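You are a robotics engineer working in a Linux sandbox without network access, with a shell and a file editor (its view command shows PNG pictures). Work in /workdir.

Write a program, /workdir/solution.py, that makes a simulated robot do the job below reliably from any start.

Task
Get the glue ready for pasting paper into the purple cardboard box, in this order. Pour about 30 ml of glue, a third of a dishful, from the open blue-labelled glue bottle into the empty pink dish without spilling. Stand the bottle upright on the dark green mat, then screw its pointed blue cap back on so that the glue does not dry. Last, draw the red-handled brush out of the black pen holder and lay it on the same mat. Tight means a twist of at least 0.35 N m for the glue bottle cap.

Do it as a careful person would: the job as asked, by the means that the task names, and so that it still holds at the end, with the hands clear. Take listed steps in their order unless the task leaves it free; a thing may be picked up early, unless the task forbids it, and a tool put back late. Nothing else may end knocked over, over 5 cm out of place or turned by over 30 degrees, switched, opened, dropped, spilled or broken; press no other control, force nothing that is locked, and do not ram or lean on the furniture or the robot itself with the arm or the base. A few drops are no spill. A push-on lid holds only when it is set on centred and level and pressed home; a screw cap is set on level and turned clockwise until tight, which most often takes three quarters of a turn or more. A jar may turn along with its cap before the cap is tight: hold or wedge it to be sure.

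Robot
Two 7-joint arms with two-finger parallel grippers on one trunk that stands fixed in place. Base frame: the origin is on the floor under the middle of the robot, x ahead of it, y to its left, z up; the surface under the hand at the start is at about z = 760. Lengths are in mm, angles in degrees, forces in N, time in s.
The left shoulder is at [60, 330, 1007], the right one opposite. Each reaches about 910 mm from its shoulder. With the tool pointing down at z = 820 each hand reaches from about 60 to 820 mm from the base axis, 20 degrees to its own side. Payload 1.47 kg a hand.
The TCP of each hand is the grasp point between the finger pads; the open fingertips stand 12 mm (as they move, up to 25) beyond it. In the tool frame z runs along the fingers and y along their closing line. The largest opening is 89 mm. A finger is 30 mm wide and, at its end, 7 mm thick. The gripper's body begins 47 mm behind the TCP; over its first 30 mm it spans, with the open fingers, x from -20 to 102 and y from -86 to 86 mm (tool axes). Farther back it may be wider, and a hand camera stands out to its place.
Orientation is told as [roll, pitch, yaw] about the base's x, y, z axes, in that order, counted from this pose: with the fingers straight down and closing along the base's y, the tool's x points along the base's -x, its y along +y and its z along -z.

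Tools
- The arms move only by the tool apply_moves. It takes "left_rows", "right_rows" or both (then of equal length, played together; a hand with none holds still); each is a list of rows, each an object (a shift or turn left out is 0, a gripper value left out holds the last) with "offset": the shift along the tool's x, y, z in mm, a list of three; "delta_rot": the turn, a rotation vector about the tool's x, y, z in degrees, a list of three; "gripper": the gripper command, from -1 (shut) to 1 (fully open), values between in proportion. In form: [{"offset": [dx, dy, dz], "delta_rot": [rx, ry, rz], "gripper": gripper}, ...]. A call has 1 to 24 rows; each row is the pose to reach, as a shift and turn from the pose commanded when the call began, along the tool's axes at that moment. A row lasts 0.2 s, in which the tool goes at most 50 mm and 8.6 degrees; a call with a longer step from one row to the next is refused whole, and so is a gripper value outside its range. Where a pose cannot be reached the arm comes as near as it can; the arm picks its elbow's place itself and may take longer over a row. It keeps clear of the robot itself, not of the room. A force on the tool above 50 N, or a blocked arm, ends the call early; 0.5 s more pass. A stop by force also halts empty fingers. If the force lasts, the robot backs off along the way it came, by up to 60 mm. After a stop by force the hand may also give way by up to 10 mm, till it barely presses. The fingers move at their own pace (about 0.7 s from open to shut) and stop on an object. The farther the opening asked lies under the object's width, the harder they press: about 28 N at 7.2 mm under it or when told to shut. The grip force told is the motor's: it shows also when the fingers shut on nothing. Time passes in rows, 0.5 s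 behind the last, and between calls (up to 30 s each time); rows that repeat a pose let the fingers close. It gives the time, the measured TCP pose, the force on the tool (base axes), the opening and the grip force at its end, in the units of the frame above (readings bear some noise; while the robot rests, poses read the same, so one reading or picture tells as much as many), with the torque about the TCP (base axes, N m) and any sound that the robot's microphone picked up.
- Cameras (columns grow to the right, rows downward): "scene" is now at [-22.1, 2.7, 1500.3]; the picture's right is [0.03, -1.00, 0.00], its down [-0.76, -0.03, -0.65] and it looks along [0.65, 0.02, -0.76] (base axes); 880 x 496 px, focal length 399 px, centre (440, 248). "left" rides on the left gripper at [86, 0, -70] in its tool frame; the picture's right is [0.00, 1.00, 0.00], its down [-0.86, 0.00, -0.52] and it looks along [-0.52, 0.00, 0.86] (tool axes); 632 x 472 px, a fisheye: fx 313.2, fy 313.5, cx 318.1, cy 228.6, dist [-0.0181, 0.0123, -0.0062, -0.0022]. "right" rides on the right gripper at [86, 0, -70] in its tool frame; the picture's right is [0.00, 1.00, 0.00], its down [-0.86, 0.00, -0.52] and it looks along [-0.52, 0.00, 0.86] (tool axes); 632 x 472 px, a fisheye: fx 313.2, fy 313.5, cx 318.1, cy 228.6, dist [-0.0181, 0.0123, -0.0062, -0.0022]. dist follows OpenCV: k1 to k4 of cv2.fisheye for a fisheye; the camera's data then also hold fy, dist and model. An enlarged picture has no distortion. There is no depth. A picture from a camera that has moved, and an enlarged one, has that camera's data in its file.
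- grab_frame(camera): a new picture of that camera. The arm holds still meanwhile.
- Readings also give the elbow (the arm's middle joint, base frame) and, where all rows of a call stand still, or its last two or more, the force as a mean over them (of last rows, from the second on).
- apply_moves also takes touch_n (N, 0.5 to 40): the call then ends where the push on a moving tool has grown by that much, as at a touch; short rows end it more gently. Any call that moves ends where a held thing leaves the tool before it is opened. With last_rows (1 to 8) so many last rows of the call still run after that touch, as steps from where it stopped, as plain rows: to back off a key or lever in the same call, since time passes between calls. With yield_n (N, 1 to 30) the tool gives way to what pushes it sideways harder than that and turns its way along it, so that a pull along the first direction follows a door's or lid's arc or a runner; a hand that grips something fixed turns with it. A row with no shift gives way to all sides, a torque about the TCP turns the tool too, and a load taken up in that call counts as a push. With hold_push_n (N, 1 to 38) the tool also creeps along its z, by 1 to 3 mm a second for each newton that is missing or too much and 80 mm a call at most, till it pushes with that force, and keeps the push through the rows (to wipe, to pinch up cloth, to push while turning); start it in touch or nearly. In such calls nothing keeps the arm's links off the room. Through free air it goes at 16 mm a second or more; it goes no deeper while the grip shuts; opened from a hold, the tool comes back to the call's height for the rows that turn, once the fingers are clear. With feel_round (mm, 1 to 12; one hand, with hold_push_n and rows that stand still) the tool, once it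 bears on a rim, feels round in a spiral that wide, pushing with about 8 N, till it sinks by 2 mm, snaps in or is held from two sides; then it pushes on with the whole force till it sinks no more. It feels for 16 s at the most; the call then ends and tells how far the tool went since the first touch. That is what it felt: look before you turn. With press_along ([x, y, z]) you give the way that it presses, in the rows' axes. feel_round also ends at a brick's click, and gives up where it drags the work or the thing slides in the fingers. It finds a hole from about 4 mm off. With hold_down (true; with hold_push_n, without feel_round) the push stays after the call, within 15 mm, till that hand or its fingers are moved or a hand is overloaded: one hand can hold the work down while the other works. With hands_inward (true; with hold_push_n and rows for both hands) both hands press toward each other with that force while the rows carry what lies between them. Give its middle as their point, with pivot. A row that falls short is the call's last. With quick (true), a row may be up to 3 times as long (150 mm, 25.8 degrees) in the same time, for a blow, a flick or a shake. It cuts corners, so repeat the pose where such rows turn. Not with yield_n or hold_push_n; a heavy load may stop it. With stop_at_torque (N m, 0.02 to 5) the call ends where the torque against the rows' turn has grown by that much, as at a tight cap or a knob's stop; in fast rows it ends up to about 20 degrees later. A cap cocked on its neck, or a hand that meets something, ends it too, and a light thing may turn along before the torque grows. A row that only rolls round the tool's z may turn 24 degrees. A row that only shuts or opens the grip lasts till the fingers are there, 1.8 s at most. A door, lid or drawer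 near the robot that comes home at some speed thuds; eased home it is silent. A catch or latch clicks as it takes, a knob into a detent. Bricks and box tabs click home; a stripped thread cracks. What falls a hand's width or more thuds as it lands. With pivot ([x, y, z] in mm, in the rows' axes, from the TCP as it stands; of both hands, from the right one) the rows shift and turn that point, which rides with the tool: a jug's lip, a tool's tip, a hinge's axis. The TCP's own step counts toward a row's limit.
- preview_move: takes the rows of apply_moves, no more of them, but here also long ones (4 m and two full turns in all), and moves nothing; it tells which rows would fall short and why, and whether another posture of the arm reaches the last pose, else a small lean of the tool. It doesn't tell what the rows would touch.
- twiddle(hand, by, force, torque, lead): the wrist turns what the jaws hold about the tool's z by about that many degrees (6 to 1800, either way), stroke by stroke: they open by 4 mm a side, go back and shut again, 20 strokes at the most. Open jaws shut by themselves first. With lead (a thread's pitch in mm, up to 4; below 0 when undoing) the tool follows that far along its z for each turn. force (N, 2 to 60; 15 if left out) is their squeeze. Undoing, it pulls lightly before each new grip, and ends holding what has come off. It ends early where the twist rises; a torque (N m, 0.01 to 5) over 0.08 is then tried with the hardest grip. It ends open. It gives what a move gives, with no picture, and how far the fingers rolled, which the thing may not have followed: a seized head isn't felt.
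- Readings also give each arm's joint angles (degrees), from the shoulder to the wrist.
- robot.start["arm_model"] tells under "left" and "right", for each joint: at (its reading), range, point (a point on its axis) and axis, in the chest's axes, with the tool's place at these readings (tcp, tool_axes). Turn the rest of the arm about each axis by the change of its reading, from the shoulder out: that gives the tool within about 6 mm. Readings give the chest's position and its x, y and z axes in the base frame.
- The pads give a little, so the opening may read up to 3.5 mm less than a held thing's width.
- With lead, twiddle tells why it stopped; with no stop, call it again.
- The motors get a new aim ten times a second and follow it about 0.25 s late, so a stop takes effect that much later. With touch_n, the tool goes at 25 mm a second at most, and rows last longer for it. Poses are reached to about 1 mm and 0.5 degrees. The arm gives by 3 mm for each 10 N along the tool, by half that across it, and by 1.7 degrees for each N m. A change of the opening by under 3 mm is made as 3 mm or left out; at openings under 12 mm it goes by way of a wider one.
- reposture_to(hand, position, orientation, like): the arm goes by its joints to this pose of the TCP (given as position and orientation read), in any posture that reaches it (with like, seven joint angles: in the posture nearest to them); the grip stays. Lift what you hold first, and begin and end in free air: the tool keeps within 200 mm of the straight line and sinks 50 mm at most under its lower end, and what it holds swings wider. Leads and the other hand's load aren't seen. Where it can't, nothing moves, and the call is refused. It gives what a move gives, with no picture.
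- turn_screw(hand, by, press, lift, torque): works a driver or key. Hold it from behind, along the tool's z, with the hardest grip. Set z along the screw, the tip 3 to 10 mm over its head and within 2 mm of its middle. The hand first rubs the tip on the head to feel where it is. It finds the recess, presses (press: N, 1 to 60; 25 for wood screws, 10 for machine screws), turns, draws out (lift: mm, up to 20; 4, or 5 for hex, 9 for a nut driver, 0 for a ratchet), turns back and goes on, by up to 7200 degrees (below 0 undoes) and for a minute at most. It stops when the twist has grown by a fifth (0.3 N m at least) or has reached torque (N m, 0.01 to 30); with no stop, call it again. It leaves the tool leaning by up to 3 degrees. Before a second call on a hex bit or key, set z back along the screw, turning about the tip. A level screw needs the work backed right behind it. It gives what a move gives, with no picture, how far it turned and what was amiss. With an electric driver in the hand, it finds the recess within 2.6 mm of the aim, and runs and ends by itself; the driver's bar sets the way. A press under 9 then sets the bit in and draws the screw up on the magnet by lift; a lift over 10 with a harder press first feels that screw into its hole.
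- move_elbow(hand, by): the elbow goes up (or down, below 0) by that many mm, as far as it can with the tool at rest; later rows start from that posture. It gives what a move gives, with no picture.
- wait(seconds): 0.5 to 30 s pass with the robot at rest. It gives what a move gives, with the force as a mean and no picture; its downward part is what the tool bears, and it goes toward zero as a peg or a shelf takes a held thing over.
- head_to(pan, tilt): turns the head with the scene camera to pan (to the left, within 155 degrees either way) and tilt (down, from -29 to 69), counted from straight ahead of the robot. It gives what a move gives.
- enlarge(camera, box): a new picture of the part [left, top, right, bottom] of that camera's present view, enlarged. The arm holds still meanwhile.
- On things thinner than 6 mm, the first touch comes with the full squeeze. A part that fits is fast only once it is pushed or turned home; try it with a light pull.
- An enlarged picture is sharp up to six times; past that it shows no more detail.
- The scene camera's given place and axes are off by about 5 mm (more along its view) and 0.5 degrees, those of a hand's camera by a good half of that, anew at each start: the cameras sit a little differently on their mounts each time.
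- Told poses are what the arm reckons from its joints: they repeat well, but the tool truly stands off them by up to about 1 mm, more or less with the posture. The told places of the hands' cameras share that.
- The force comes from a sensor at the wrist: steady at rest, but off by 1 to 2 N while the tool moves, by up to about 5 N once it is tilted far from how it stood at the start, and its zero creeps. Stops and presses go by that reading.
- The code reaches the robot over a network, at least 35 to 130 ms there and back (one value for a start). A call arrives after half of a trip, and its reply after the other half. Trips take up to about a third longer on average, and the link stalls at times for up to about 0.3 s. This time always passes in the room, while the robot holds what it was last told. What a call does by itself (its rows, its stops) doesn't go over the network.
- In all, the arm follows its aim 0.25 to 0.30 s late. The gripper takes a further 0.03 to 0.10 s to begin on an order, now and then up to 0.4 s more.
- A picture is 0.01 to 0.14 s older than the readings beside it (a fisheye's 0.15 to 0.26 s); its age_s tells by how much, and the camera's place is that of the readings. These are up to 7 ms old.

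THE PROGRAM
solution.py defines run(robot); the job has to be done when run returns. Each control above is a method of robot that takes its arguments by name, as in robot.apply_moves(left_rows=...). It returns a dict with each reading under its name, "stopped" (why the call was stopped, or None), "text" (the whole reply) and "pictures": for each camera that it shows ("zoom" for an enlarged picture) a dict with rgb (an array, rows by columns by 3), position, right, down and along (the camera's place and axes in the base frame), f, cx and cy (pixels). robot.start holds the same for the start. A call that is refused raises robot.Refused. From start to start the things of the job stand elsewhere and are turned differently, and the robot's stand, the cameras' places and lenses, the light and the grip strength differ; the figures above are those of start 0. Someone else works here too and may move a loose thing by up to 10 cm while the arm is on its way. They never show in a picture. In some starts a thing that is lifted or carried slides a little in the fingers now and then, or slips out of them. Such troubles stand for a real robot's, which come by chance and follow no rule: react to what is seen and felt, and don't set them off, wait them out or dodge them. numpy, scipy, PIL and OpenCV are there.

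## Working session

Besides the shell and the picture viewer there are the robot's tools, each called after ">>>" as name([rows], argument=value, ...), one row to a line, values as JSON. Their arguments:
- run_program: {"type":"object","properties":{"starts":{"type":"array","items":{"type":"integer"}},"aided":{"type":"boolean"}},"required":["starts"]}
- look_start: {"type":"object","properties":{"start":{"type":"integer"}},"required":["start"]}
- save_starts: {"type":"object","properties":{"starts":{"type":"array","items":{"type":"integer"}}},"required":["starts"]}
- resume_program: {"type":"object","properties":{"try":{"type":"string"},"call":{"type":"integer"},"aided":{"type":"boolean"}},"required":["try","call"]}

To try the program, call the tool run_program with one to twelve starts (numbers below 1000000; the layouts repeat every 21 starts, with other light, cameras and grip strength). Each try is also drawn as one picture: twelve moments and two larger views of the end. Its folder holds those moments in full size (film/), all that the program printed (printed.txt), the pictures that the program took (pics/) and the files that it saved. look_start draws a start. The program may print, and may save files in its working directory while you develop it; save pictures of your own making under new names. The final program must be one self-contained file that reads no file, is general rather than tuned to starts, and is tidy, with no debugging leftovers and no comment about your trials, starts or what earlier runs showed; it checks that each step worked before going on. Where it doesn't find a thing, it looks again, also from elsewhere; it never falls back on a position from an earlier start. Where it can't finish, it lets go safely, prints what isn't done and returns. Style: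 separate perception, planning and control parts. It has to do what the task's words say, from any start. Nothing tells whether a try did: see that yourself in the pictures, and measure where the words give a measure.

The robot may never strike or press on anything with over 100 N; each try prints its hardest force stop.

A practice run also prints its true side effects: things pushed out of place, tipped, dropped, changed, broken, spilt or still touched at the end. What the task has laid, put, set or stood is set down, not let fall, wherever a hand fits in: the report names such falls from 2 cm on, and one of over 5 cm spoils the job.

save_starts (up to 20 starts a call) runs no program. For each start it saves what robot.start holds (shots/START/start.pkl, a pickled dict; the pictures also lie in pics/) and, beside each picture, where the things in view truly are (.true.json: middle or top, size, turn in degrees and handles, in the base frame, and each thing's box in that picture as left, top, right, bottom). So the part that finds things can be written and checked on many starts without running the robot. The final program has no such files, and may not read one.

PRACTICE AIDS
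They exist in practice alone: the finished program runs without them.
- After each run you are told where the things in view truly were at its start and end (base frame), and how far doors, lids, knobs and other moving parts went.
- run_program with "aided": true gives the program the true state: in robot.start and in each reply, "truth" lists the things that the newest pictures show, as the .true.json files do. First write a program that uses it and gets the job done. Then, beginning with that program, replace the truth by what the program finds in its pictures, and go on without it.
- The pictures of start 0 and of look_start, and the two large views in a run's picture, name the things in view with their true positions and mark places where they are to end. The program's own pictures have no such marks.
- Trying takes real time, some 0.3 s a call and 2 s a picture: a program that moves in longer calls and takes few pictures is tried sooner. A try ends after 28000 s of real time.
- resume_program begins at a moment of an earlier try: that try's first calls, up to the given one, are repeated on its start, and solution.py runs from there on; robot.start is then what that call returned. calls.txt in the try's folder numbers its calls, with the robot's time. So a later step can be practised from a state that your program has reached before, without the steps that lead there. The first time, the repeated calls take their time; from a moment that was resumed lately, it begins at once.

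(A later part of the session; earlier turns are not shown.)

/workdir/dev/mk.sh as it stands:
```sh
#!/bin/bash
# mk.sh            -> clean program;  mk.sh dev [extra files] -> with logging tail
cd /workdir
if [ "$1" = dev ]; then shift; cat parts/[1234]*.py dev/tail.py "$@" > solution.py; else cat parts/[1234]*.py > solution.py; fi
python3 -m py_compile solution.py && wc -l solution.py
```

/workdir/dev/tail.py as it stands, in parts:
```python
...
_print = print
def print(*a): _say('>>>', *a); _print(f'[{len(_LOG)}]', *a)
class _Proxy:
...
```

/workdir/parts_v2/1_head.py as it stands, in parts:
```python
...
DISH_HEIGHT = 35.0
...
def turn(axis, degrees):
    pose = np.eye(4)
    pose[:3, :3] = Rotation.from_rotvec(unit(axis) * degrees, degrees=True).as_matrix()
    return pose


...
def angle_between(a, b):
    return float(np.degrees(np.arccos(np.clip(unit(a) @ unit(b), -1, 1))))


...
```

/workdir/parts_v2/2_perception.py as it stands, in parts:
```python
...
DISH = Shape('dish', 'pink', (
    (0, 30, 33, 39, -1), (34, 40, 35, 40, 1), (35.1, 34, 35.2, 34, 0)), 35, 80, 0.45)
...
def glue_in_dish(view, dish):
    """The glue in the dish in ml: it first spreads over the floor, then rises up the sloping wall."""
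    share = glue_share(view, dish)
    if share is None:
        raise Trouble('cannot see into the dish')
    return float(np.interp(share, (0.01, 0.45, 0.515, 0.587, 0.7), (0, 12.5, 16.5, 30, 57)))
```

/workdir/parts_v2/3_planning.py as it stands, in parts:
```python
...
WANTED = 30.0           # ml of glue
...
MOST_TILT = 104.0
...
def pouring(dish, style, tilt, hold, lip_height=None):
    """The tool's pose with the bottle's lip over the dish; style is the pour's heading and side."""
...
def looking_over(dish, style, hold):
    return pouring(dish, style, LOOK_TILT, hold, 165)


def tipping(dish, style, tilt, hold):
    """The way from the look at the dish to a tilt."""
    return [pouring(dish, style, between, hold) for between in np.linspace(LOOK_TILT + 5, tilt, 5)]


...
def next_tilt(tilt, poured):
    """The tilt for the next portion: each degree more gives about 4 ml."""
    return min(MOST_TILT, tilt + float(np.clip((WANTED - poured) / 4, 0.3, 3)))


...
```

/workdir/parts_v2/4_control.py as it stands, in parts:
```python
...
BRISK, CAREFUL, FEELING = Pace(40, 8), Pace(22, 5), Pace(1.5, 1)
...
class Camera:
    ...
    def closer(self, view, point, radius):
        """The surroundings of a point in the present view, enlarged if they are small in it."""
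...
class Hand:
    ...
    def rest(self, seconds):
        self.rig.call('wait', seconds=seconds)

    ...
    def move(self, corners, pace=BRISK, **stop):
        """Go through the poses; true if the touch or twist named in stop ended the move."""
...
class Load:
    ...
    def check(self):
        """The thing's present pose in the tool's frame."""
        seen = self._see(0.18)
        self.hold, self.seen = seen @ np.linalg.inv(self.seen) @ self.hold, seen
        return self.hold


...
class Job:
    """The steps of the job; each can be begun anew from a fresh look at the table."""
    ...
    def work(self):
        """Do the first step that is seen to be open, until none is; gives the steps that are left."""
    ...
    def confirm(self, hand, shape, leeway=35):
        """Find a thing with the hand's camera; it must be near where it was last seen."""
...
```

>>> run_program(starts=[54,55,56,57,58,59,60,61,62,63,64,65], aided=true)

```text
start 54: the program ran to its end; ended at 153 s after 72 calls; force stops 0; side effects: glue bottle tipped; spilled 17 ml or g; glue bottle is still touched; something was spilt; picture: runs/019_start54/film.png
truly, at the start (base frame, mm): glue bottle middle [526.0, 16.0, 834.0], turned -123.0 degrees; mixing dish middle [369.0, 24.0, 777.0], turned 144.0 degrees; craft mat middle [829.0, 87.0, 764.0], turned -90.0 degrees; glue brush middle [866.0, -306.0, 851.0], turned 0.0 degrees; glue bottle cap middle [430.0, -230.0, 781.0], turned -90.0 degrees; stirring stick middle [540.0, 160.0, 761.0], turned -93.0 degrees; bow middle [539.0, -212.0, 765.0], turned -95.0 degrees; alcohol bottle cap middle [560.0, -390.0, 863.0], turned -100.0 degrees; burnisher middle [605.0, 153.0, 764.0], turned -86.0 degrees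; alcohol bottle middle [560.0, -390.0, 814.0], turned -100.0 degrees; lime paint cap middle [654.0, -277.0, 806.0], turned 140.0 degrees; white paint cap middle [682.0, -279.0, 824.0], turned 130.0 degrees; foam strip middle [664.0, 137.0, 761.0], turned 84.0 degrees; pen middle [609.0, -314.0, 763.0], turned 164.0 degrees
truly, at the end (base frame, mm): glue bottle middle [392.0, 173.0, 894.0], turned -169.0 degrees; mixing dish middle [369.0, 24.0, 777.0], turned 144.0 degrees; craft mat middle [829.0, 87.0, 764.0], turned -90.0 degrees; glue brush middle [866.0, -306.0, 851.0], turned 0.0 degrees; stirring stick middle [540.0, 160.0, 761.0], turned -93.0 degrees; burnisher middle [605.0, 153.0, 764.0], turned -86.0 degrees; foam strip middle [664.0, 137.0, 761.0], turned 84.0 degrees; cardboard scrap middle [320.0, -550.0, 762.0], turned -65.0 degrees; lid panel middle [594.0, 450.0, 762.0], turned -90.0 degrees; alcohol bottle cap middle [560.0, -390.0, 863.0], turned -100.0 degrees; alcohol bottle middle [560.0, -390.0, 814.0], turned -100.0 degrees; glue bottle cap middle [430.0, -230.0, 781.0], turned -90.0 degrees; bow middle [539.0, -212.0, 765.0], turned -95.0 degrees
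[72] [82.6, 85.6, 88.6, 91.6]

start 55: the program ran to its end; ended at 131 s after 68 calls; force stops 0; side effects: glue bottle tipped; spilled 33 ml or g; glue bottle is still touched; something was spilt; picture: runs/019_start55/film.png
truly, at the start (base frame, mm): glue bottle middle [587.0, 4.0, 834.0], turned 155.0 degrees; mixing dish middle [327.0, -116.0, 777.0], turned -169.0 degrees; craft mat middle [829.0, 136.0, 764.0], turned -90.0 degrees; glue brush middle [866.0, -257.0, 851.0], turned 0.0 degrees; alcohol bottle cap middle [560.0, -340.0, 863.0], turned -100.0 degrees; glue bottle cap middle [430.0, -180.0, 781.0], turned -90.0 degrees; stirring stick middle [540.0, 210.0, 761.0], turned -93.0 degrees; alcohol bottle middle [560.0, -340.0, 814.0], turned -100.0 degrees; bow middle [539.0, -162.0, 765.0], turned -95.0 degrees; burnisher middle [605.0, 203.0, 764.0], turned -86.0 degrees; lime paint cap middle [654.0, -227.0, 806.0], turned 140.0 degrees; white paint cap middle [682.0, -229.0, 824.0], turned 130.0 degrees; pen middle [609.0, -264.0, 763.0], turned 164.0 degrees; paint bottle middle [654.0, -227.0, 784.0], turned 140.0 degrees; foam strip middle [664.0, 187.0, 761.0], turned 84.0 degrees; paint bottle middle [682.0, -229.0, 793.0], turned 130.0 degrees
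truly, at the end (base frame, mm): glue bottle middle [253.0, 19.0, 889.0], turned 154.0 degrees; mixing dish middle [327.0, -116.0, 777.0], turned -169.0 degrees; craft mat middle [829.0, 136.0, 764.0], turned -90.0 degrees; glue brush middle [866.0, -257.0, 851.0], turned 0.0 degrees; glue bottle cap middle [430.0, -180.0, 781.0], turned -90.0 degrees; bow middle [539.0, -162.0, 765.0], turned -95.0 degrees; cardboard scrap middle [320.0, -500.0, 762.0], turned -65.0 degrees; stirring stick middle [540.0, 210.0, 761.0], turned -93.0 degrees; alcohol bottle cap middle [560.0, -340.0, 863.0], turned -100.0 degrees; burnisher middle [605.0, 203.0, 764.0], turned -86.0 degrees; alcohol bottle middle [560.0, -340.0, 814.0], turned -100.0 degrees; pen middle [609.0, -264.0, 763.0], turned 164.0 degrees
[68] [84.5, 87.5, 90.5]

start 56: the program ran to its end; ended at 130 s after 68 calls; force stops 0; side effects: glue bottle tipped; spilled 37 ml or g; glue bottle is still touched; something was spilt; picture: runs/019_start56/film.png
truly, at the start (base frame, mm): glue bottle middle [287.0, -83.0, 834.0], turned 6.0 degrees; mixing dish middle [321.0, 267.0, 777.0], turned 13.0 degrees; craft mat middle [779.0, 136.0, 764.0], turned -90.0 degrees; glue brush middle [816.0, -257.0, 851.0], turned 0.0 degrees; alcohol bottle cap middle [510.0, -340.0, 863.0], turned -100.0 degrees; stirring stick middle [490.0, 210.0, 761.0], turned -93.0 degrees; burnisher middle [555.0, 203.0, 764.0], turned -86.0 degrees; glue bottle cap middle [380.0, -180.0, 781.0], turned -90.0 degrees; alcohol bottle middle [510.0, -340.0, 814.0], turned -100.0 degrees; foam strip middle [614.0, 187.0, 761.0], turned 84.0 degrees; bow middle [489.0, -162.0, 765.0], turned -95.0 degrees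; lime paint cap middle [604.0, -227.0, 806.0], turned 140.0 degrees; white paint cap middle [632.0, -229.0, 824.0], turned 130.0 degrees; pen middle [559.0, -264.0, 763.0], turned 164.0 degrees; paint bottle middle [604.0, -227.0, 784.0], turned 140.0 degrees; paint bottle middle [632.0, -229.0, 793.0], turned 130.0 degrees
truly, at the end (base frame, mm): glue bottle middle [353.0, 411.0, 897.0], turned 0.0 degrees; mixing dish middle [321.0, 267.0, 777.0], turned 13.0 degrees; craft mat middle [779.0, 136.0, 764.0], turned -90.0 degrees; glue brush middle [816.0, -257.0, 851.0], turned 0.0 degrees; stirring stick middle [490.0, 210.0, 761.0], turned -93.0 degrees; lid panel middle [544.0, 500.0, 762.0], turned -90.0 degrees; burnisher middle [555.0, 203.0, 764.0], turned -86.0 degrees; alcohol bottle cap middle [510.0, -340.0, 863.0], turned -100.0 degrees; cardboard scrap middle [270.0, -500.0, 762.0], turned -65.0 degrees; foam strip middle [614.0, 187.0, 761.0], turned 84.0 degrees; alcohol bottle middle [510.0, -340.0, 814.0], turned -100.0 degrees; paper sheet middle [476.0, 775.0, 760.0], its own corners [[327.0, 675.0, 760.0], [622.0, 670.0, 760.0], [625.0, 875.0, 760.0], [331.0, 880.0, 760.0]], 100% lying open
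[68] [84.0, 87.0, 90.0]

start 57: the program ran to its end; ended at 134 s after 63 calls; force stops 0; side effects: glue bottle tipped; spilled 30 ml or g; glue bottle is still touched; something was spilt; picture: runs/019_start57/film.png
truly, at the start (base frame, mm): glue bottle middle [398.0, -35.0, 834.0], turned 103.0 degrees; mixing dish middle [358.0, 275.0, 777.0], turned 55.0 degrees; craft mat middle [779.0, 136.0, 764.0], turned -90.0 degrees; glue brush middle [816.0, -257.0, 851.0], turned 0.0 degrees; alcohol bottle cap middle [510.0, -340.0, 863.0], turned -100.0 degrees; glue bottle cap middle [380.0, -180.0, 781.0], turned -90.0 degrees; bow middle [489.0, -162.0, 765.0], turned -95.0 degrees; lime paint cap middle [604.0, -227.0, 806.0], turned 140.0 degrees; alcohol bottle middle [510.0, -340.0, 814.0], turned -100.0 degrees; white paint cap middle [632.0, -229.0, 824.0], turned 130.0 degrees; paint bottle middle [604.0, -227.0, 784.0], turned 140.0 degrees; pen middle [559.0, -264.0, 763.0], turned 164.0 degrees; paint bottle middle [632.0, -229.0, 793.0], turned 130.0 degrees; cardboard offcut middle [649.0, -159.0, 761.0], turned -90.0 degrees; rolled paper middle [672.0, -160.0, 781.0], its own corners [[756.0, -118.0, 793.0], [755.0, -173.0, 790.0], [595.0, -213.0, 787.0], [601.0, -174.0, 801.0]], 26% lying open; stirring stick middle [490.0, 210.0, 761.0], turned -93.0 degrees
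truly, at the end (base frame, mm): glue bottle middle [383.0, 430.0, 890.0], turned 90.0 degrees; mixing dish middle [358.0, 275.0, 777.0], turned 55.0 degrees; craft mat middle [779.0, 136.0, 764.0], turned -90.0 degrees; glue brush middle [816.0, -257.0, 851.0], turned 0.0 degrees; lid panel middle [544.0, 500.0, 762.0], turned -90.0 degrees; stirring stick middle [490.0, 210.0, 761.0], turned -93.0 degrees; burnisher middle [555.0, 203.0, 764.0], turned -86.0 degrees; alcohol bottle cap middle [510.0, -340.0, 863.0], turned -100.0 degrees; foam strip middle [614.0, 187.0, 761.0], turned 84.0 degrees; cardboard scrap middle [270.0, -500.0, 762.0], turned -65.0 degrees; paper sheet middle [476.0, 775.0, 760.0], its own corners [[327.0, 675.0, 760.0], [622.0, 670.0, 760.0], [625.0, 875.0, 760.0], [331.0, 880.0, 760.0]], 100% lying open; alcohol bottle middle [510.0, -340.0, 814.0], turned -100.0 degrees; gift tag middle [273.0, 815.0, 760.0], turned -84.0 degrees; cotton cloth middle [804.0, 522.0, 761.0], its own corners [[676.0, 653.0, 761.0], [673.0, 397.0, 761.0], [934.0, 397.0, 761.0], [925.0, 657.0, 761.0]], 94% lying open
[63] [84.5, 87.5, 90.5]

start 58: the program ran to its end; ended at 203 s after 96 calls; force stops 0; side effects: glue bottle tipped; spilled 35 ml or g; glue bottle is still touched; something was spilt; picture: runs/019_start58/film.png
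truly, at the start (base frame, mm): glue bottle middle [410.0, 9.0, 834.0], turned 8.0 degrees; mixing dish middle [370.0, 146.0, 777.0], turned -109.0 degrees; craft mat middle [829.0, 187.0, 764.0], turned -90.0 degrees; glue brush middle [866.0, -206.0, 851.0], turned 0.0 degrees; alcohol bottle cap middle [560.0, -290.0, 863.0], turned -100.0 degrees; glue bottle cap middle [430.0, -130.0, 781.0], turned -90.0 degrees; alcohol bottle middle [560.0, -290.0, 814.0], turned -100.0 degrees; bow middle [539.0, -112.0, 765.0], turned -95.0 degrees; stirring stick middle [540.0, 260.0, 761.0], turned -93.0 degrees; lime paint cap middle [654.0, -177.0, 806.0], turned 140.0 degrees; pen middle [609.0, -214.0, 763.0], turned 164.0 degrees; burnisher middle [605.0, 253.0, 764.0], turned -86.0 degrees; white paint cap middle [682.0, -179.0, 824.0], turned 130.0 degrees; paint bottle middle [654.0, -177.0, 784.0], turned 140.0 degrees; cardboard scrap middle [320.0, -450.0, 762.0], turned -65.0 degrees
truly, at the end (base frame, mm): glue bottle middle [234.0, 93.0, 902.0], turned 29.0 degrees; mixing dish middle [370.0, 146.0, 777.0], turned -108.0 degrees; craft mat middle [829.0, 187.0, 764.0], turned -90.0 degrees; glue brush middle [866.0, -206.0, 851.0], turned 0.0 degrees; glue bottle cap middle [430.0, -130.0, 781.0], turned -90.0 degrees; cardboard scrap middle [320.0, -450.0, 762.0], turned -65.0 degrees; stirring stick middle [540.0, 260.0, 761.0], turned -93.0 degrees; bow middle [539.0, -112.0, 765.0], turned -95.0 degrees; alcohol bottle cap middle [560.0, -290.0, 863.0], turned -100.0 degrees; burnisher middle [605.0, 253.0, 764.0], turned -86.0 degrees
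[22] Trouble: stopped in row 3 (left hand): the held thing left the tool; the commanded pose is now the measured one
[96] [84.5, 87.5, 89.3, 90.0]

start 59: the program ran to its end; ended at 127 s after 63 calls; force stops 0; side effects: glue bottle tipped; spilled 26 ml or g; glue bottle is still touched; something was spilt; picture: runs/019_start59/film.png
truly, at the start (base frame, mm): glue bottle middle [311.0, -28.0, 834.0], turned 86.0 degrees; mixing dish middle [422.0, 147.0, 777.0], turned 43.0 degrees; craft mat middle [779.0, 186.0, 764.0], turned -90.0 degrees; glue brush middle [816.0, -207.0, 851.0], turned 0.0 degrees; alcohol bottle cap middle [510.0, -290.0, 863.0], turned -100.0 degrees; glue bottle cap middle [380.0, -130.0, 781.0], turned -90.0 degrees; stirring stick middle [490.0, 260.0, 761.0], turned -93.0 degrees; alcohol bottle middle [510.0, -290.0, 814.0], turned -100.0 degrees; burnisher middle [555.0, 253.0, 764.0], turned -86.0 degrees; bow middle [489.0, -112.0, 765.0], turned -95.0 degrees; lime paint cap middle [604.0, -177.0, 806.0], turned 140.0 degrees; foam strip middle [614.0, 237.0, 761.0], turned 84.0 degrees; white paint cap middle [632.0, -179.0, 824.0], turned 130.0 degrees; pen middle [559.0, -214.0, 763.0], turned 164.0 degrees; paint bottle middle [604.0, -177.0, 784.0], turned 140.0 degrees
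truly, at the end (base frame, mm): glue bottle middle [393.0, 302.0, 890.0], turned 108.0 degrees; mixing dish middle [422.0, 147.0, 777.0], turned 43.0 degrees; craft mat middle [779.0, 186.0, 764.0], turned -90.0 degrees; glue brush middle [816.0, -207.0, 851.0], turned 0.0 degrees; stirring stick middle [490.0, 260.0, 761.0], turned -93.0 degrees; burnisher middle [555.0, 253.0, 764.0], turned -86.0 degrees; foam strip middle [614.0, 237.0, 761.0], turned 84.0 degrees; lid panel middle [544.0, 550.0, 762.0], turned -90.0 degrees; cardboard scrap middle [270.0, -450.0, 762.0], turned -65.0 degrees; alcohol bottle cap middle [510.0, -290.0, 863.0], turned -100.0 degrees; alcohol bottle middle [510.0, -290.0, 814.0], turned -100.0 degrees; cardboard box middle [825.0, 278.0, 896.0], turned 66.0 degrees; bow middle [489.0, -112.0, 765.0], turned -95.0 degrees; glue gun cord middle [539.0, -612.0, 765.0]; lining paper middle [824.0, 270.0, 770.0], its own corners [[750.0, 327.0, 770.0], [753.0, 209.0, 771.0], [899.0, 212.0, 770.0], [896.0, 330.0, 770.0]], 100% lying open; glue bottle cap middle [380.0, -130.0, 781.0], turned -90.0 degrees
[63] [83.3, 86.3, 89.3]

start 60: the program ran to its end; ended at 167 s after 88 calls; force stops 0; side effects: glue bottle tipped; spilled 28 ml or g; glue bottle is still touched; something was spilt; picture: runs/019_start60/film.png
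truly, at the start (base frame, mm): glue bottle middle [311.0, -204.0, 834.0], turned -67.0 degrees; mixing dish middle [411.0, 193.0, 777.0], turned -67.0 degrees; craft mat middle [779.0, 86.0, 764.0], turned -90.0 degrees; glue brush middle [816.0, -307.0, 851.0], turned 0.0 degrees; alcohol bottle cap middle [510.0, -390.0, 863.0], turned -100.0 degrees; glue bottle cap middle [380.0, -230.0, 781.0], turned -90.0 degrees; alcohol bottle middle [510.0, -390.0, 814.0], turned -100.0 degrees; bow middle [489.0, -212.0, 765.0], turned -95.0 degrees; lime paint cap middle [604.0, -277.0, 806.0], turned 140.0 degrees; white paint cap middle [632.0, -279.0, 824.0], turned 130.0 degrees; pen middle [559.0, -314.0, 763.0], turned 164.0 degrees; stirring stick middle [490.0, 160.0, 761.0], turned -93.0 degrees; paint bottle middle [604.0, -277.0, 784.0], turned 140.0 degrees; paint bottle middle [632.0, -279.0, 793.0], turned 130.0 degrees; burnisher middle [555.0, 153.0, 764.0], turned -86.0 degrees; cardboard offcut middle [649.0, -209.0, 761.0], turned -90.0 degrees
truly, at the end (base frame, mm): glue bottle middle [337.0, 326.0, 892.0], turned -29.0 degrees; mixing dish middle [411.0, 193.0, 777.0], turned -67.0 degrees; craft mat middle [779.0, 86.0, 764.0], turned -90.0 degrees; glue brush middle [816.0, -307.0, 851.0], turned 0.0 degrees; stirring stick middle [490.0, 160.0, 761.0], turned -93.0 degrees; lid panel middle [544.0, 450.0, 762.0], turned -90.0 degrees; burnisher middle [555.0, 153.0, 764.0], turned -86.0 degrees; alcohol bottle cap middle [510.0, -390.0, 863.0], turned -100.0 degrees; foam strip middle [614.0, 137.0, 761.0], turned 84.0 degrees; cardboard scrap middle [270.0, -550.0, 762.0], turned -65.0 degrees; alcohol bottle middle [510.0, -390.0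, 814.0], turned -100.0 degrees; glue bottle cap middle [380.0, -230.0, 781.0], turned -90.0 degrees; paper sheet middle [476.0, 725.0, 760.0], its own corners [[327.0, 625.0, 760.0], [622.0, 620.0, 760.0], [625.0, 825.0, 760.0], [331.0, 830.0, 760.0]], 100% lying open
[88] [82.6, 85.6, 88.6, 89.5]

start 61: the program ran to its end; ended at 129 s after 63 calls; force stops 0; side effects: glue bottle tipped; spilled 22 ml or g; glue bottle is still touched; something was spilt; picture: runs/019_start61/film.png
truly, at the start (base frame, mm): glue bottle middle [411.0, -95.0, 834.0], turned -113.0 degrees; mixing dish middle [283.0, 154.0, 777.0], turned -179.0 degrees; craft mat middle [779.0, 136.0, 764.0], turned -90.0 degrees; glue brush middle [816.0, -257.0, 851.0], turned 0.0 degrees; alcohol bottle cap middle [510.0, -340.0, 863.0], turned -100.0 degrees; glue bottle cap middle [380.0, -180.0, 781.0], turned -90.0 degrees; alcohol bottle middle [510.0, -340.0, 814.0], turned -100.0 degrees; bow middle [489.0, -162.0, 765.0], turned -95.0 degrees; lime paint cap middle [604.0, -227.0, 806.0], turned 140.0 degrees; white paint cap middle [632.0, -229.0, 824.0], turned 130.0 degrees; pen middle [559.0, -264.0, 763.0], turned 164.0 degrees; paint bottle middle [604.0, -227.0, 784.0], turned 140.0 degrees; paint bottle middle [632.0, -229.0, 793.0], turned 130.0 degrees; cardboard offcut middle [649.0, -159.0, 761.0], turned -90.0 degrees; plastic palette middle [652.0, -277.0, 761.0], turned -90.0 degrees; stirring stick middle [490.0, 210.0, 761.0], turned -93.0 degrees
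truly, at the end (base frame, mm): glue bottle middle [206.0, 290.0, 894.0], turned -118.0 degrees; mixing dish middle [283.0, 154.0, 777.0], turned -179.0 degrees; craft mat middle [779.0, 136.0, 764.0], turned -90.0 degrees; glue brush middle [816.0, -257.0, 851.0], turned 0.0 degrees; stirring stick middle [490.0, 210.0, 761.0], turned -93.0 degrees; alcohol bottle cap middle [510.0, -340.0, 863.0], turned -100.0 degrees; cardboard scrap middle [270.0, -500.0, 762.0], turned -65.0 degrees; burnisher middle [555.0, 203.0, 764.0], turned -86.0 degrees; alcohol bottle middle [510.0, -340.0, 814.0], turned -100.0 degrees; lid panel middle [544.0, 500.0, 762.0], turned -90.0 degrees; foam strip middle [614.0, 187.0, 761.0], turned 84.0 degrees
[63] [83.3, 86.3, 89.3]

start 62: the program ran to its end; ended at 134 s after 62 calls; force stops 0; side effects: glue bottle tipped; spilled 26 ml or g; glue bottle is still touched; something was spilt; picture: runs/019_start62/film.png
truly, at the start (base frame, mm): glue bottle middle [433.0, 61.0, 834.0], turned 174.0 degrees; mixing dish middle [329.0, 22.0, 777.0], turned -59.0 degrees; craft mat middle [779.0, 136.0, 764.0], turned -90.0 degrees; glue brush middle [816.0, -257.0, 851.0], turned 0.0 degrees; alcohol bottle cap middle [510.0, -340.0, 863.0], turned -100.0 degrees; glue bottle cap middle [380.0, -180.0, 781.0], turned -90.0 degrees; alcohol bottle middle [510.0, -340.0, 814.0], turned -100.0 degrees; bow middle [489.0, -162.0, 765.0], turned -95.0 degrees; lime paint cap middle [604.0, -227.0, 806.0], turned 140.0 degrees; white paint cap middle [632.0, -229.0, 824.0], turned 130.0 degrees; pen middle [559.0, -264.0, 763.0], turned 164.0 degrees; paint bottle middle [604.0, -227.0, 784.0], turned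 140.0 degrees; paint bottle middle [632.0, -229.0, 793.0], turned 130.0 degrees; stirring stick middle [490.0, 210.0, 761.0], turned -93.0 degrees; burnisher middle [555.0, 203.0, 764.0], turned -86.0 degrees; cardboard offcut middle [649.0, -159.0, 761.0], turned -90.0 degrees
truly, at the end (base frame, mm): glue bottle middle [181.0, -31.0, 893.0], turned 173.0 degrees; mixing dish middle [329.0, 22.0, 777.0], turned -59.0 degrees; craft mat middle [779.0, 136.0, 764.0], turned -90.0 degrees; glue brush middle [816.0, -257.0, 851.0], turned 0.0 degrees; glue bottle cap middle [380.0, -180.0, 781.0], turned -90.0 degrees; alcohol bottle cap middle [510.0, -340.0, 863.0], turned -100.0 degrees; bow middle [489.0, -162.0, 765.0], turned -95.0 degrees; cardboard scrap middle [270.0, -500.0, 762.0], turned -65.0 degrees; alcohol bottle middle [510.0, -340.0, 814.0], turned -100.0 degrees; stirring stick middle [490.0, 210.0, 761.0], turned -93.0 degrees
[62] [84.5, 87.5, 89.4]

start 63: the program ran to its end; ended at 131 s after 68 calls; force stops 0; side effects: glue bottle tipped; spilled 10 ml or g; glue bottle is still touched; something was spilt; picture: runs/019_start63/film.png
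truly, at the start (base frame, mm): glue bottle middle [530.0, 39.0, 834.0], turned -81.0 degrees; mixing dish middle [304.0, 167.0, 777.0], turned -107.0 degrees; craft mat middle [779.0, 186.0, 764.0], turned -90.0 degrees; glue brush middle [816.0, -207.0, 851.0], turned 0.0 degrees; alcohol bottle cap middle [510.0, -290.0, 863.0], turned -100.0 degrees; alcohol bottle middle [510.0, -290.0, 814.0], turned -100.0 degrees; glue bottle cap middle [380.0, -130.0, 781.0], turned -90.0 degrees; bow middle [489.0, -112.0, 765.0], turned -95.0 degrees; lime paint cap middle [604.0, -177.0, 806.0], turned 140.0 degrees; stirring stick middle [490.0, 260.0, 761.0], turned -93.0 degrees; white paint cap middle [632.0, -179.0, 824.0], turned 130.0 degrees; pen middle [559.0, -214.0, 763.0], turned 164.0 degrees; paint bottle middle [604.0, -177.0, 784.0], turned 140.0 degrees; burnisher middle [555.0, 253.0, 764.0], turned -86.0 degrees; paint bottle middle [632.0, -179.0, 793.0], turned 130.0 degrees; foam strip middle [614.0, 237.0, 761.0], turned 84.0 degrees
truly, at the end (base frame, mm): glue bottle middle [326.0, 321.0, 887.0], turned -144.0 degrees; mixing dish middle [304.0, 167.0, 777.0], turned -107.0 degrees; craft mat middle [779.0, 186.0, 764.0], turned -90.0 degrees; glue brush middle [816.0, -207.0, 851.0], turned 0.0 degrees; stirring stick middle [490.0, 260.0, 761.0], turned -93.0 degrees; burnisher middle [555.0, 253.0, 764.0], turned -86.0 degrees; foam strip middle [614.0, 237.0, 761.0], turned 84.0 degrees; cardboard scrap middle [270.0, -450.0, 762.0], turned -65.0 degrees; lid panel middle [544.0, 550.0, 762.0], turned -90.0 degrees; alcohol bottle cap middle [510.0, -290.0, 863.0], turned -100.0 degrees; alcohol bottle middle [510.0, -290.0, 814.0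], turned -100.0 degrees; glue gun cord middle [539.0, -612.0, 765.0]; glue bottle cap middle [380.0, -130.0, 781.0], turned -90.0 degrees
[68] [84.5, 87.5, 89.4]

start 64: the program ran to its end; ended at 134 s after 64 calls; force stops 0; side effects: glue bottle tipped; spilled 29 ml or g; glue bottle is still touched; something was spilt; picture: runs/019_start64/film.png
truly, at the start (base frame, mm): glue bottle middle [421.0, 162.0, 834.0], turned -20.0 degrees; mixing dish middle [369.0, 6.0, 777.0], turned -10.0 degrees; craft mat middle [779.0, 186.0, 764.0], turned -90.0 degrees; glue brush middle [816.0, -207.0, 851.0], turned 0.0 degrees; alcohol bottle cap middle [510.0, -290.0, 863.0], turned -100.0 degrees; glue bottle cap middle [380.0, -130.0, 781.0], turned -90.0 degrees; bow middle [489.0, -112.0, 765.0], turned -95.0 degrees; alcohol bottle middle [510.0, -290.0, 814.0], turned -100.0 degrees; lime paint cap middle [604.0, -177.0, 806.0], turned 140.0 degrees; white paint cap middle [632.0, -179.0, 824.0], turned 130.0 degrees; pen middle [559.0, -214.0, 763.0], turned 164.0 degrees; paint bottle middle [604.0, -177.0, 784.0], turned 140.0 degrees; stirring stick middle [490.0, 260.0, 761.0], turned -93.0 degrees; paint bottle middle [632.0, -179.0, 793.0], turned 130.0 degrees; burnisher middle [555.0, 253.0, 764.0], turned -86.0 degrees; cardboard offcut middle [649.0, -109.0, 761.0], turned -90.0 degrees
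truly, at the end (base frame, mm): glue bottle middle [227.0, -47.0, 893.0], turned -52.0 degrees; mixing dish middle [369.0, 6.0, 777.0], turned -10.0 degrees; craft mat middle [779.0, 186.0, 764.0], turned -90.0 degrees; glue brush middle [816.0, -207.0, 851.0], turned 0.0 degrees; glue bottle cap middle [380.0, -130.0, 781.0], turned -90.0 degrees; bow middle [489.0, -112.0, 765.0], turned -95.0 degrees; cardboard scrap middle [270.0, -450.0, 762.0], turned -65.0 degrees; alcohol bottle cap middle [510.0, -290.0, 863.0], turned -100.0 degrees; alcohol bottle middle [510.0, -290.0, 814.0], turned -100.0 degrees; pen middle [559.0, -214.0, 763.0], turned 164.0 degrees; lime paint cap middle [604.0, -177.0, 806.0], turned 140.0 degrees; paint bottle middle [604.0, -177.0, 784.0], turned 140.0 degrees; stirring stick middle [490.0, 260.0, 761.0], turned -93.0 degrees; white paint cap middle [632.0, -179.0, 824.0], turned 130.0 degrees; cardboard offcut middle [649.0, -109.0, 761.0], turned -90.0 degrees; paint bottle middle [632.0, -179.0, 793.0], turned 130.0 degrees
[64] [84.5, 87.5, 90.3]

start 65: the program ran to its end; ended at 128 s after 63 calls; force stops 0; side effects: glue bottle tipped; spilled 31 ml or g; glue bottle is still touched; something was spilt; picture: runs/019_start65/film.png
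truly, at the start (base frame, mm): glue bottle middle [344.0, -155.0, 834.0], turned 75.0 degrees; mixing dish middle [240.0, 110.0, 777.0], turned 158.0 degrees; craft mat middle [779.0, 86.0, 764.0], turned -90.0 degrees; glue brush middle [816.0, -307.0, 851.0], turned 0.0 degrees; alcohol bottle cap middle [510.0, -390.0, 863.0], turned -100.0 degrees; glue bottle cap middle [380.0, -230.0, 781.0], turned -90.0 degrees; alcohol bottle middle [510.0, -390.0, 814.0], turned -100.0 degrees; bow middle [489.0, -212.0, 765.0], turned -95.0 degrees; lime paint cap middle [604.0, -277.0, 806.0], turned 140.0 degrees; stirring stick middle [490.0, 160.0, 761.0], turned -93.0 degrees; white paint cap middle [632.0, -279.0, 824.0], turned 130.0 degrees; pen middle [559.0, -314.0, 763.0], turned 164.0 degrees; paint bottle middle [604.0, -277.0, 784.0], turned 140.0 degrees; burnisher middle [555.0, 153.0, 764.0], turned -86.0 degrees; paint bottle middle [632.0, -279.0, 793.0], turned 130.0 degrees; foam strip middle [614.0, 137.0, 761.0], turned 84.0 degrees
truly, at the end (base frame, mm): glue bottle middle [215.0, 264.0, 893.0], turned 51.0 degrees; mixing dish middle [240.0, 110.0, 777.0], turned 158.0 degrees; craft mat middle [779.0, 86.0, 764.0], turned -90.0 degrees; glue brush middle [816.0, -307.0, 851.0], turned 0.0 degrees; stirring stick middle [490.0, 160.0, 761.0], turned -93.0 degrees; alcohol bottle cap middle [510.0, -390.0, 863.0], turned -100.0 degrees; cardboard scrap middle [270.0, -550.0, 762.0], turned -65.0 degrees; burnisher middle [555.0, 153.0, 764.0], turned -86.0 degrees; alcohol bottle middle [510.0, -390.0, 814.0], turned -100.0 degrees; lid panel middle [544.0, 450.0, 762.0], turned -90.0 degrees; glue bottle cap middle [380.0, -230.0, 781.0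], turned -90.0 degrees; foam strip middle [614.0, 137.0, 761.0], turned 84.0 degrees
[63] [84.5, 87.5, 90.5]
```

```bash
cd /workdir && python3 - <<'EOF'
import re
p='parts/3_planning.py'
s=open(p).read()
s=s.replace('''    """The tilt for the next portion: each degree more gives about 4 ml."""
    return min(MOST_TILT, tilt + float(np.clip((WANTED - poured) / 4, 0.3, 3)))''','''    """The tilt for the next portion: each degree more gives up to about 6 ml."""
    return min(MOST_TILT, tilt + float(np.clip((WANTED - poured) / 6, 0.3, 3)))''')
open(p,'w').write(s)
EOF
cat > dev/dump.py <<'EOF'

_NORMAL = True
_pp0 = Job.pour_portions
def _pp(self, hand, bottle, weight, style):
    if _NORMAL:
        if not _pp0(self, hand, bottle, weight, style): return False
        hand.rest(15)
        view, dish = self.confirm(hand, DISH, 150)
        _print('est %.1f later %.1f' % (self.poured, glue_in_dish(hand.camera.closer(view, dish + DISH_HEIGHT * Z, 60), dish)))
    else:
        self.confirm(hand, DISH, 150)
    dish = self.scene.feet[DISH.name] - 100 * turn(Z, style[0])[:3, 0]
    hold = bottle.check()
    hand.move([looking_over(dish, style, hold)], CAREFUL)
    try:
        hand.move(tipping(dish, style, 100, hold), CAREFUL)
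        hand.rest(8)
        hand.move([pouring(dish, style, t, hold, 90) for t in (110, 120, 130, 140)], CAREFUL)
    except Trouble as t: print(t)
    hand.rest(30); hand.rest(15)
    _print('tilt %.0f' % angle_between((hand.pose @ hold)[:3, 2], Z))
    hand.camera.view(); Camera(self.rig, 'scene').view(); bottle.width = 1000
    raise SystemError
Job.pour_portions = _pp
def run(robot):
    try: Job(_Proxy(robot)).work()
    except SystemError: pass
    open('dev.txt', 'w').write('\n'.join(_OUT) + '\n')
EOF
dev/mk.sh dev dev/dump.py; grep -h "fit_held" runs/019_start63/dev.txt runs/019_start54/dev.txt
```

```text
1778 solution.py
[21] fit_held neck ring [-66.6  -2.   33.7] lean 65.0 score 0.72 
[25] fit_held neck ring [-106.4   -1.8   41.3] lean 70.0 score 0.70 
[28] fit_held neck ring [-105.6   -1.8   42.6] lean 69.2 score 0.76 
[33] fit_held neck ring [-102.2   -1.6   49.2] lean 65.5 score 0.64 
[39] fit_held neck ring [-105.4   -2.    42.5] lean 69.2 score 0.66 
[49] fit_held neck ring [-104.9   -1.5   44.5] lean 68.2 score 0.65 
[59] fit_held neck ring [-104.7   -1.6   44.9] lean 68.0 score 0.64 
[21] fit_held neck ring [-54.    2.5  31.7] lean 61.6 score 0.42 
[25] fit_held neck ring [-53.3   1.3  31. ] lean 61.9 score 0.41 
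[27] fit_held neck ring [-53.3   1.3  31. ] lean 61.9 score 0.41 
[31] fit_held neck ring [-52.3   1.7  30.7] lean 61.6 score 0.39 
[36] fit_held neck ring [-57.6   1.7  33. ] lean 62.1 score 0.54 
[45] fit_held neck ring [-54.4   2.5  31.6] lean 61.9 score 0.44 
[54] fit_held neck ring [-62.2   1.6  30.3] lean 65.9 score 0.65 
[63] fit_held neck ring [-62.8   1.3  30.6] lean 65.9 score 0.67 
```

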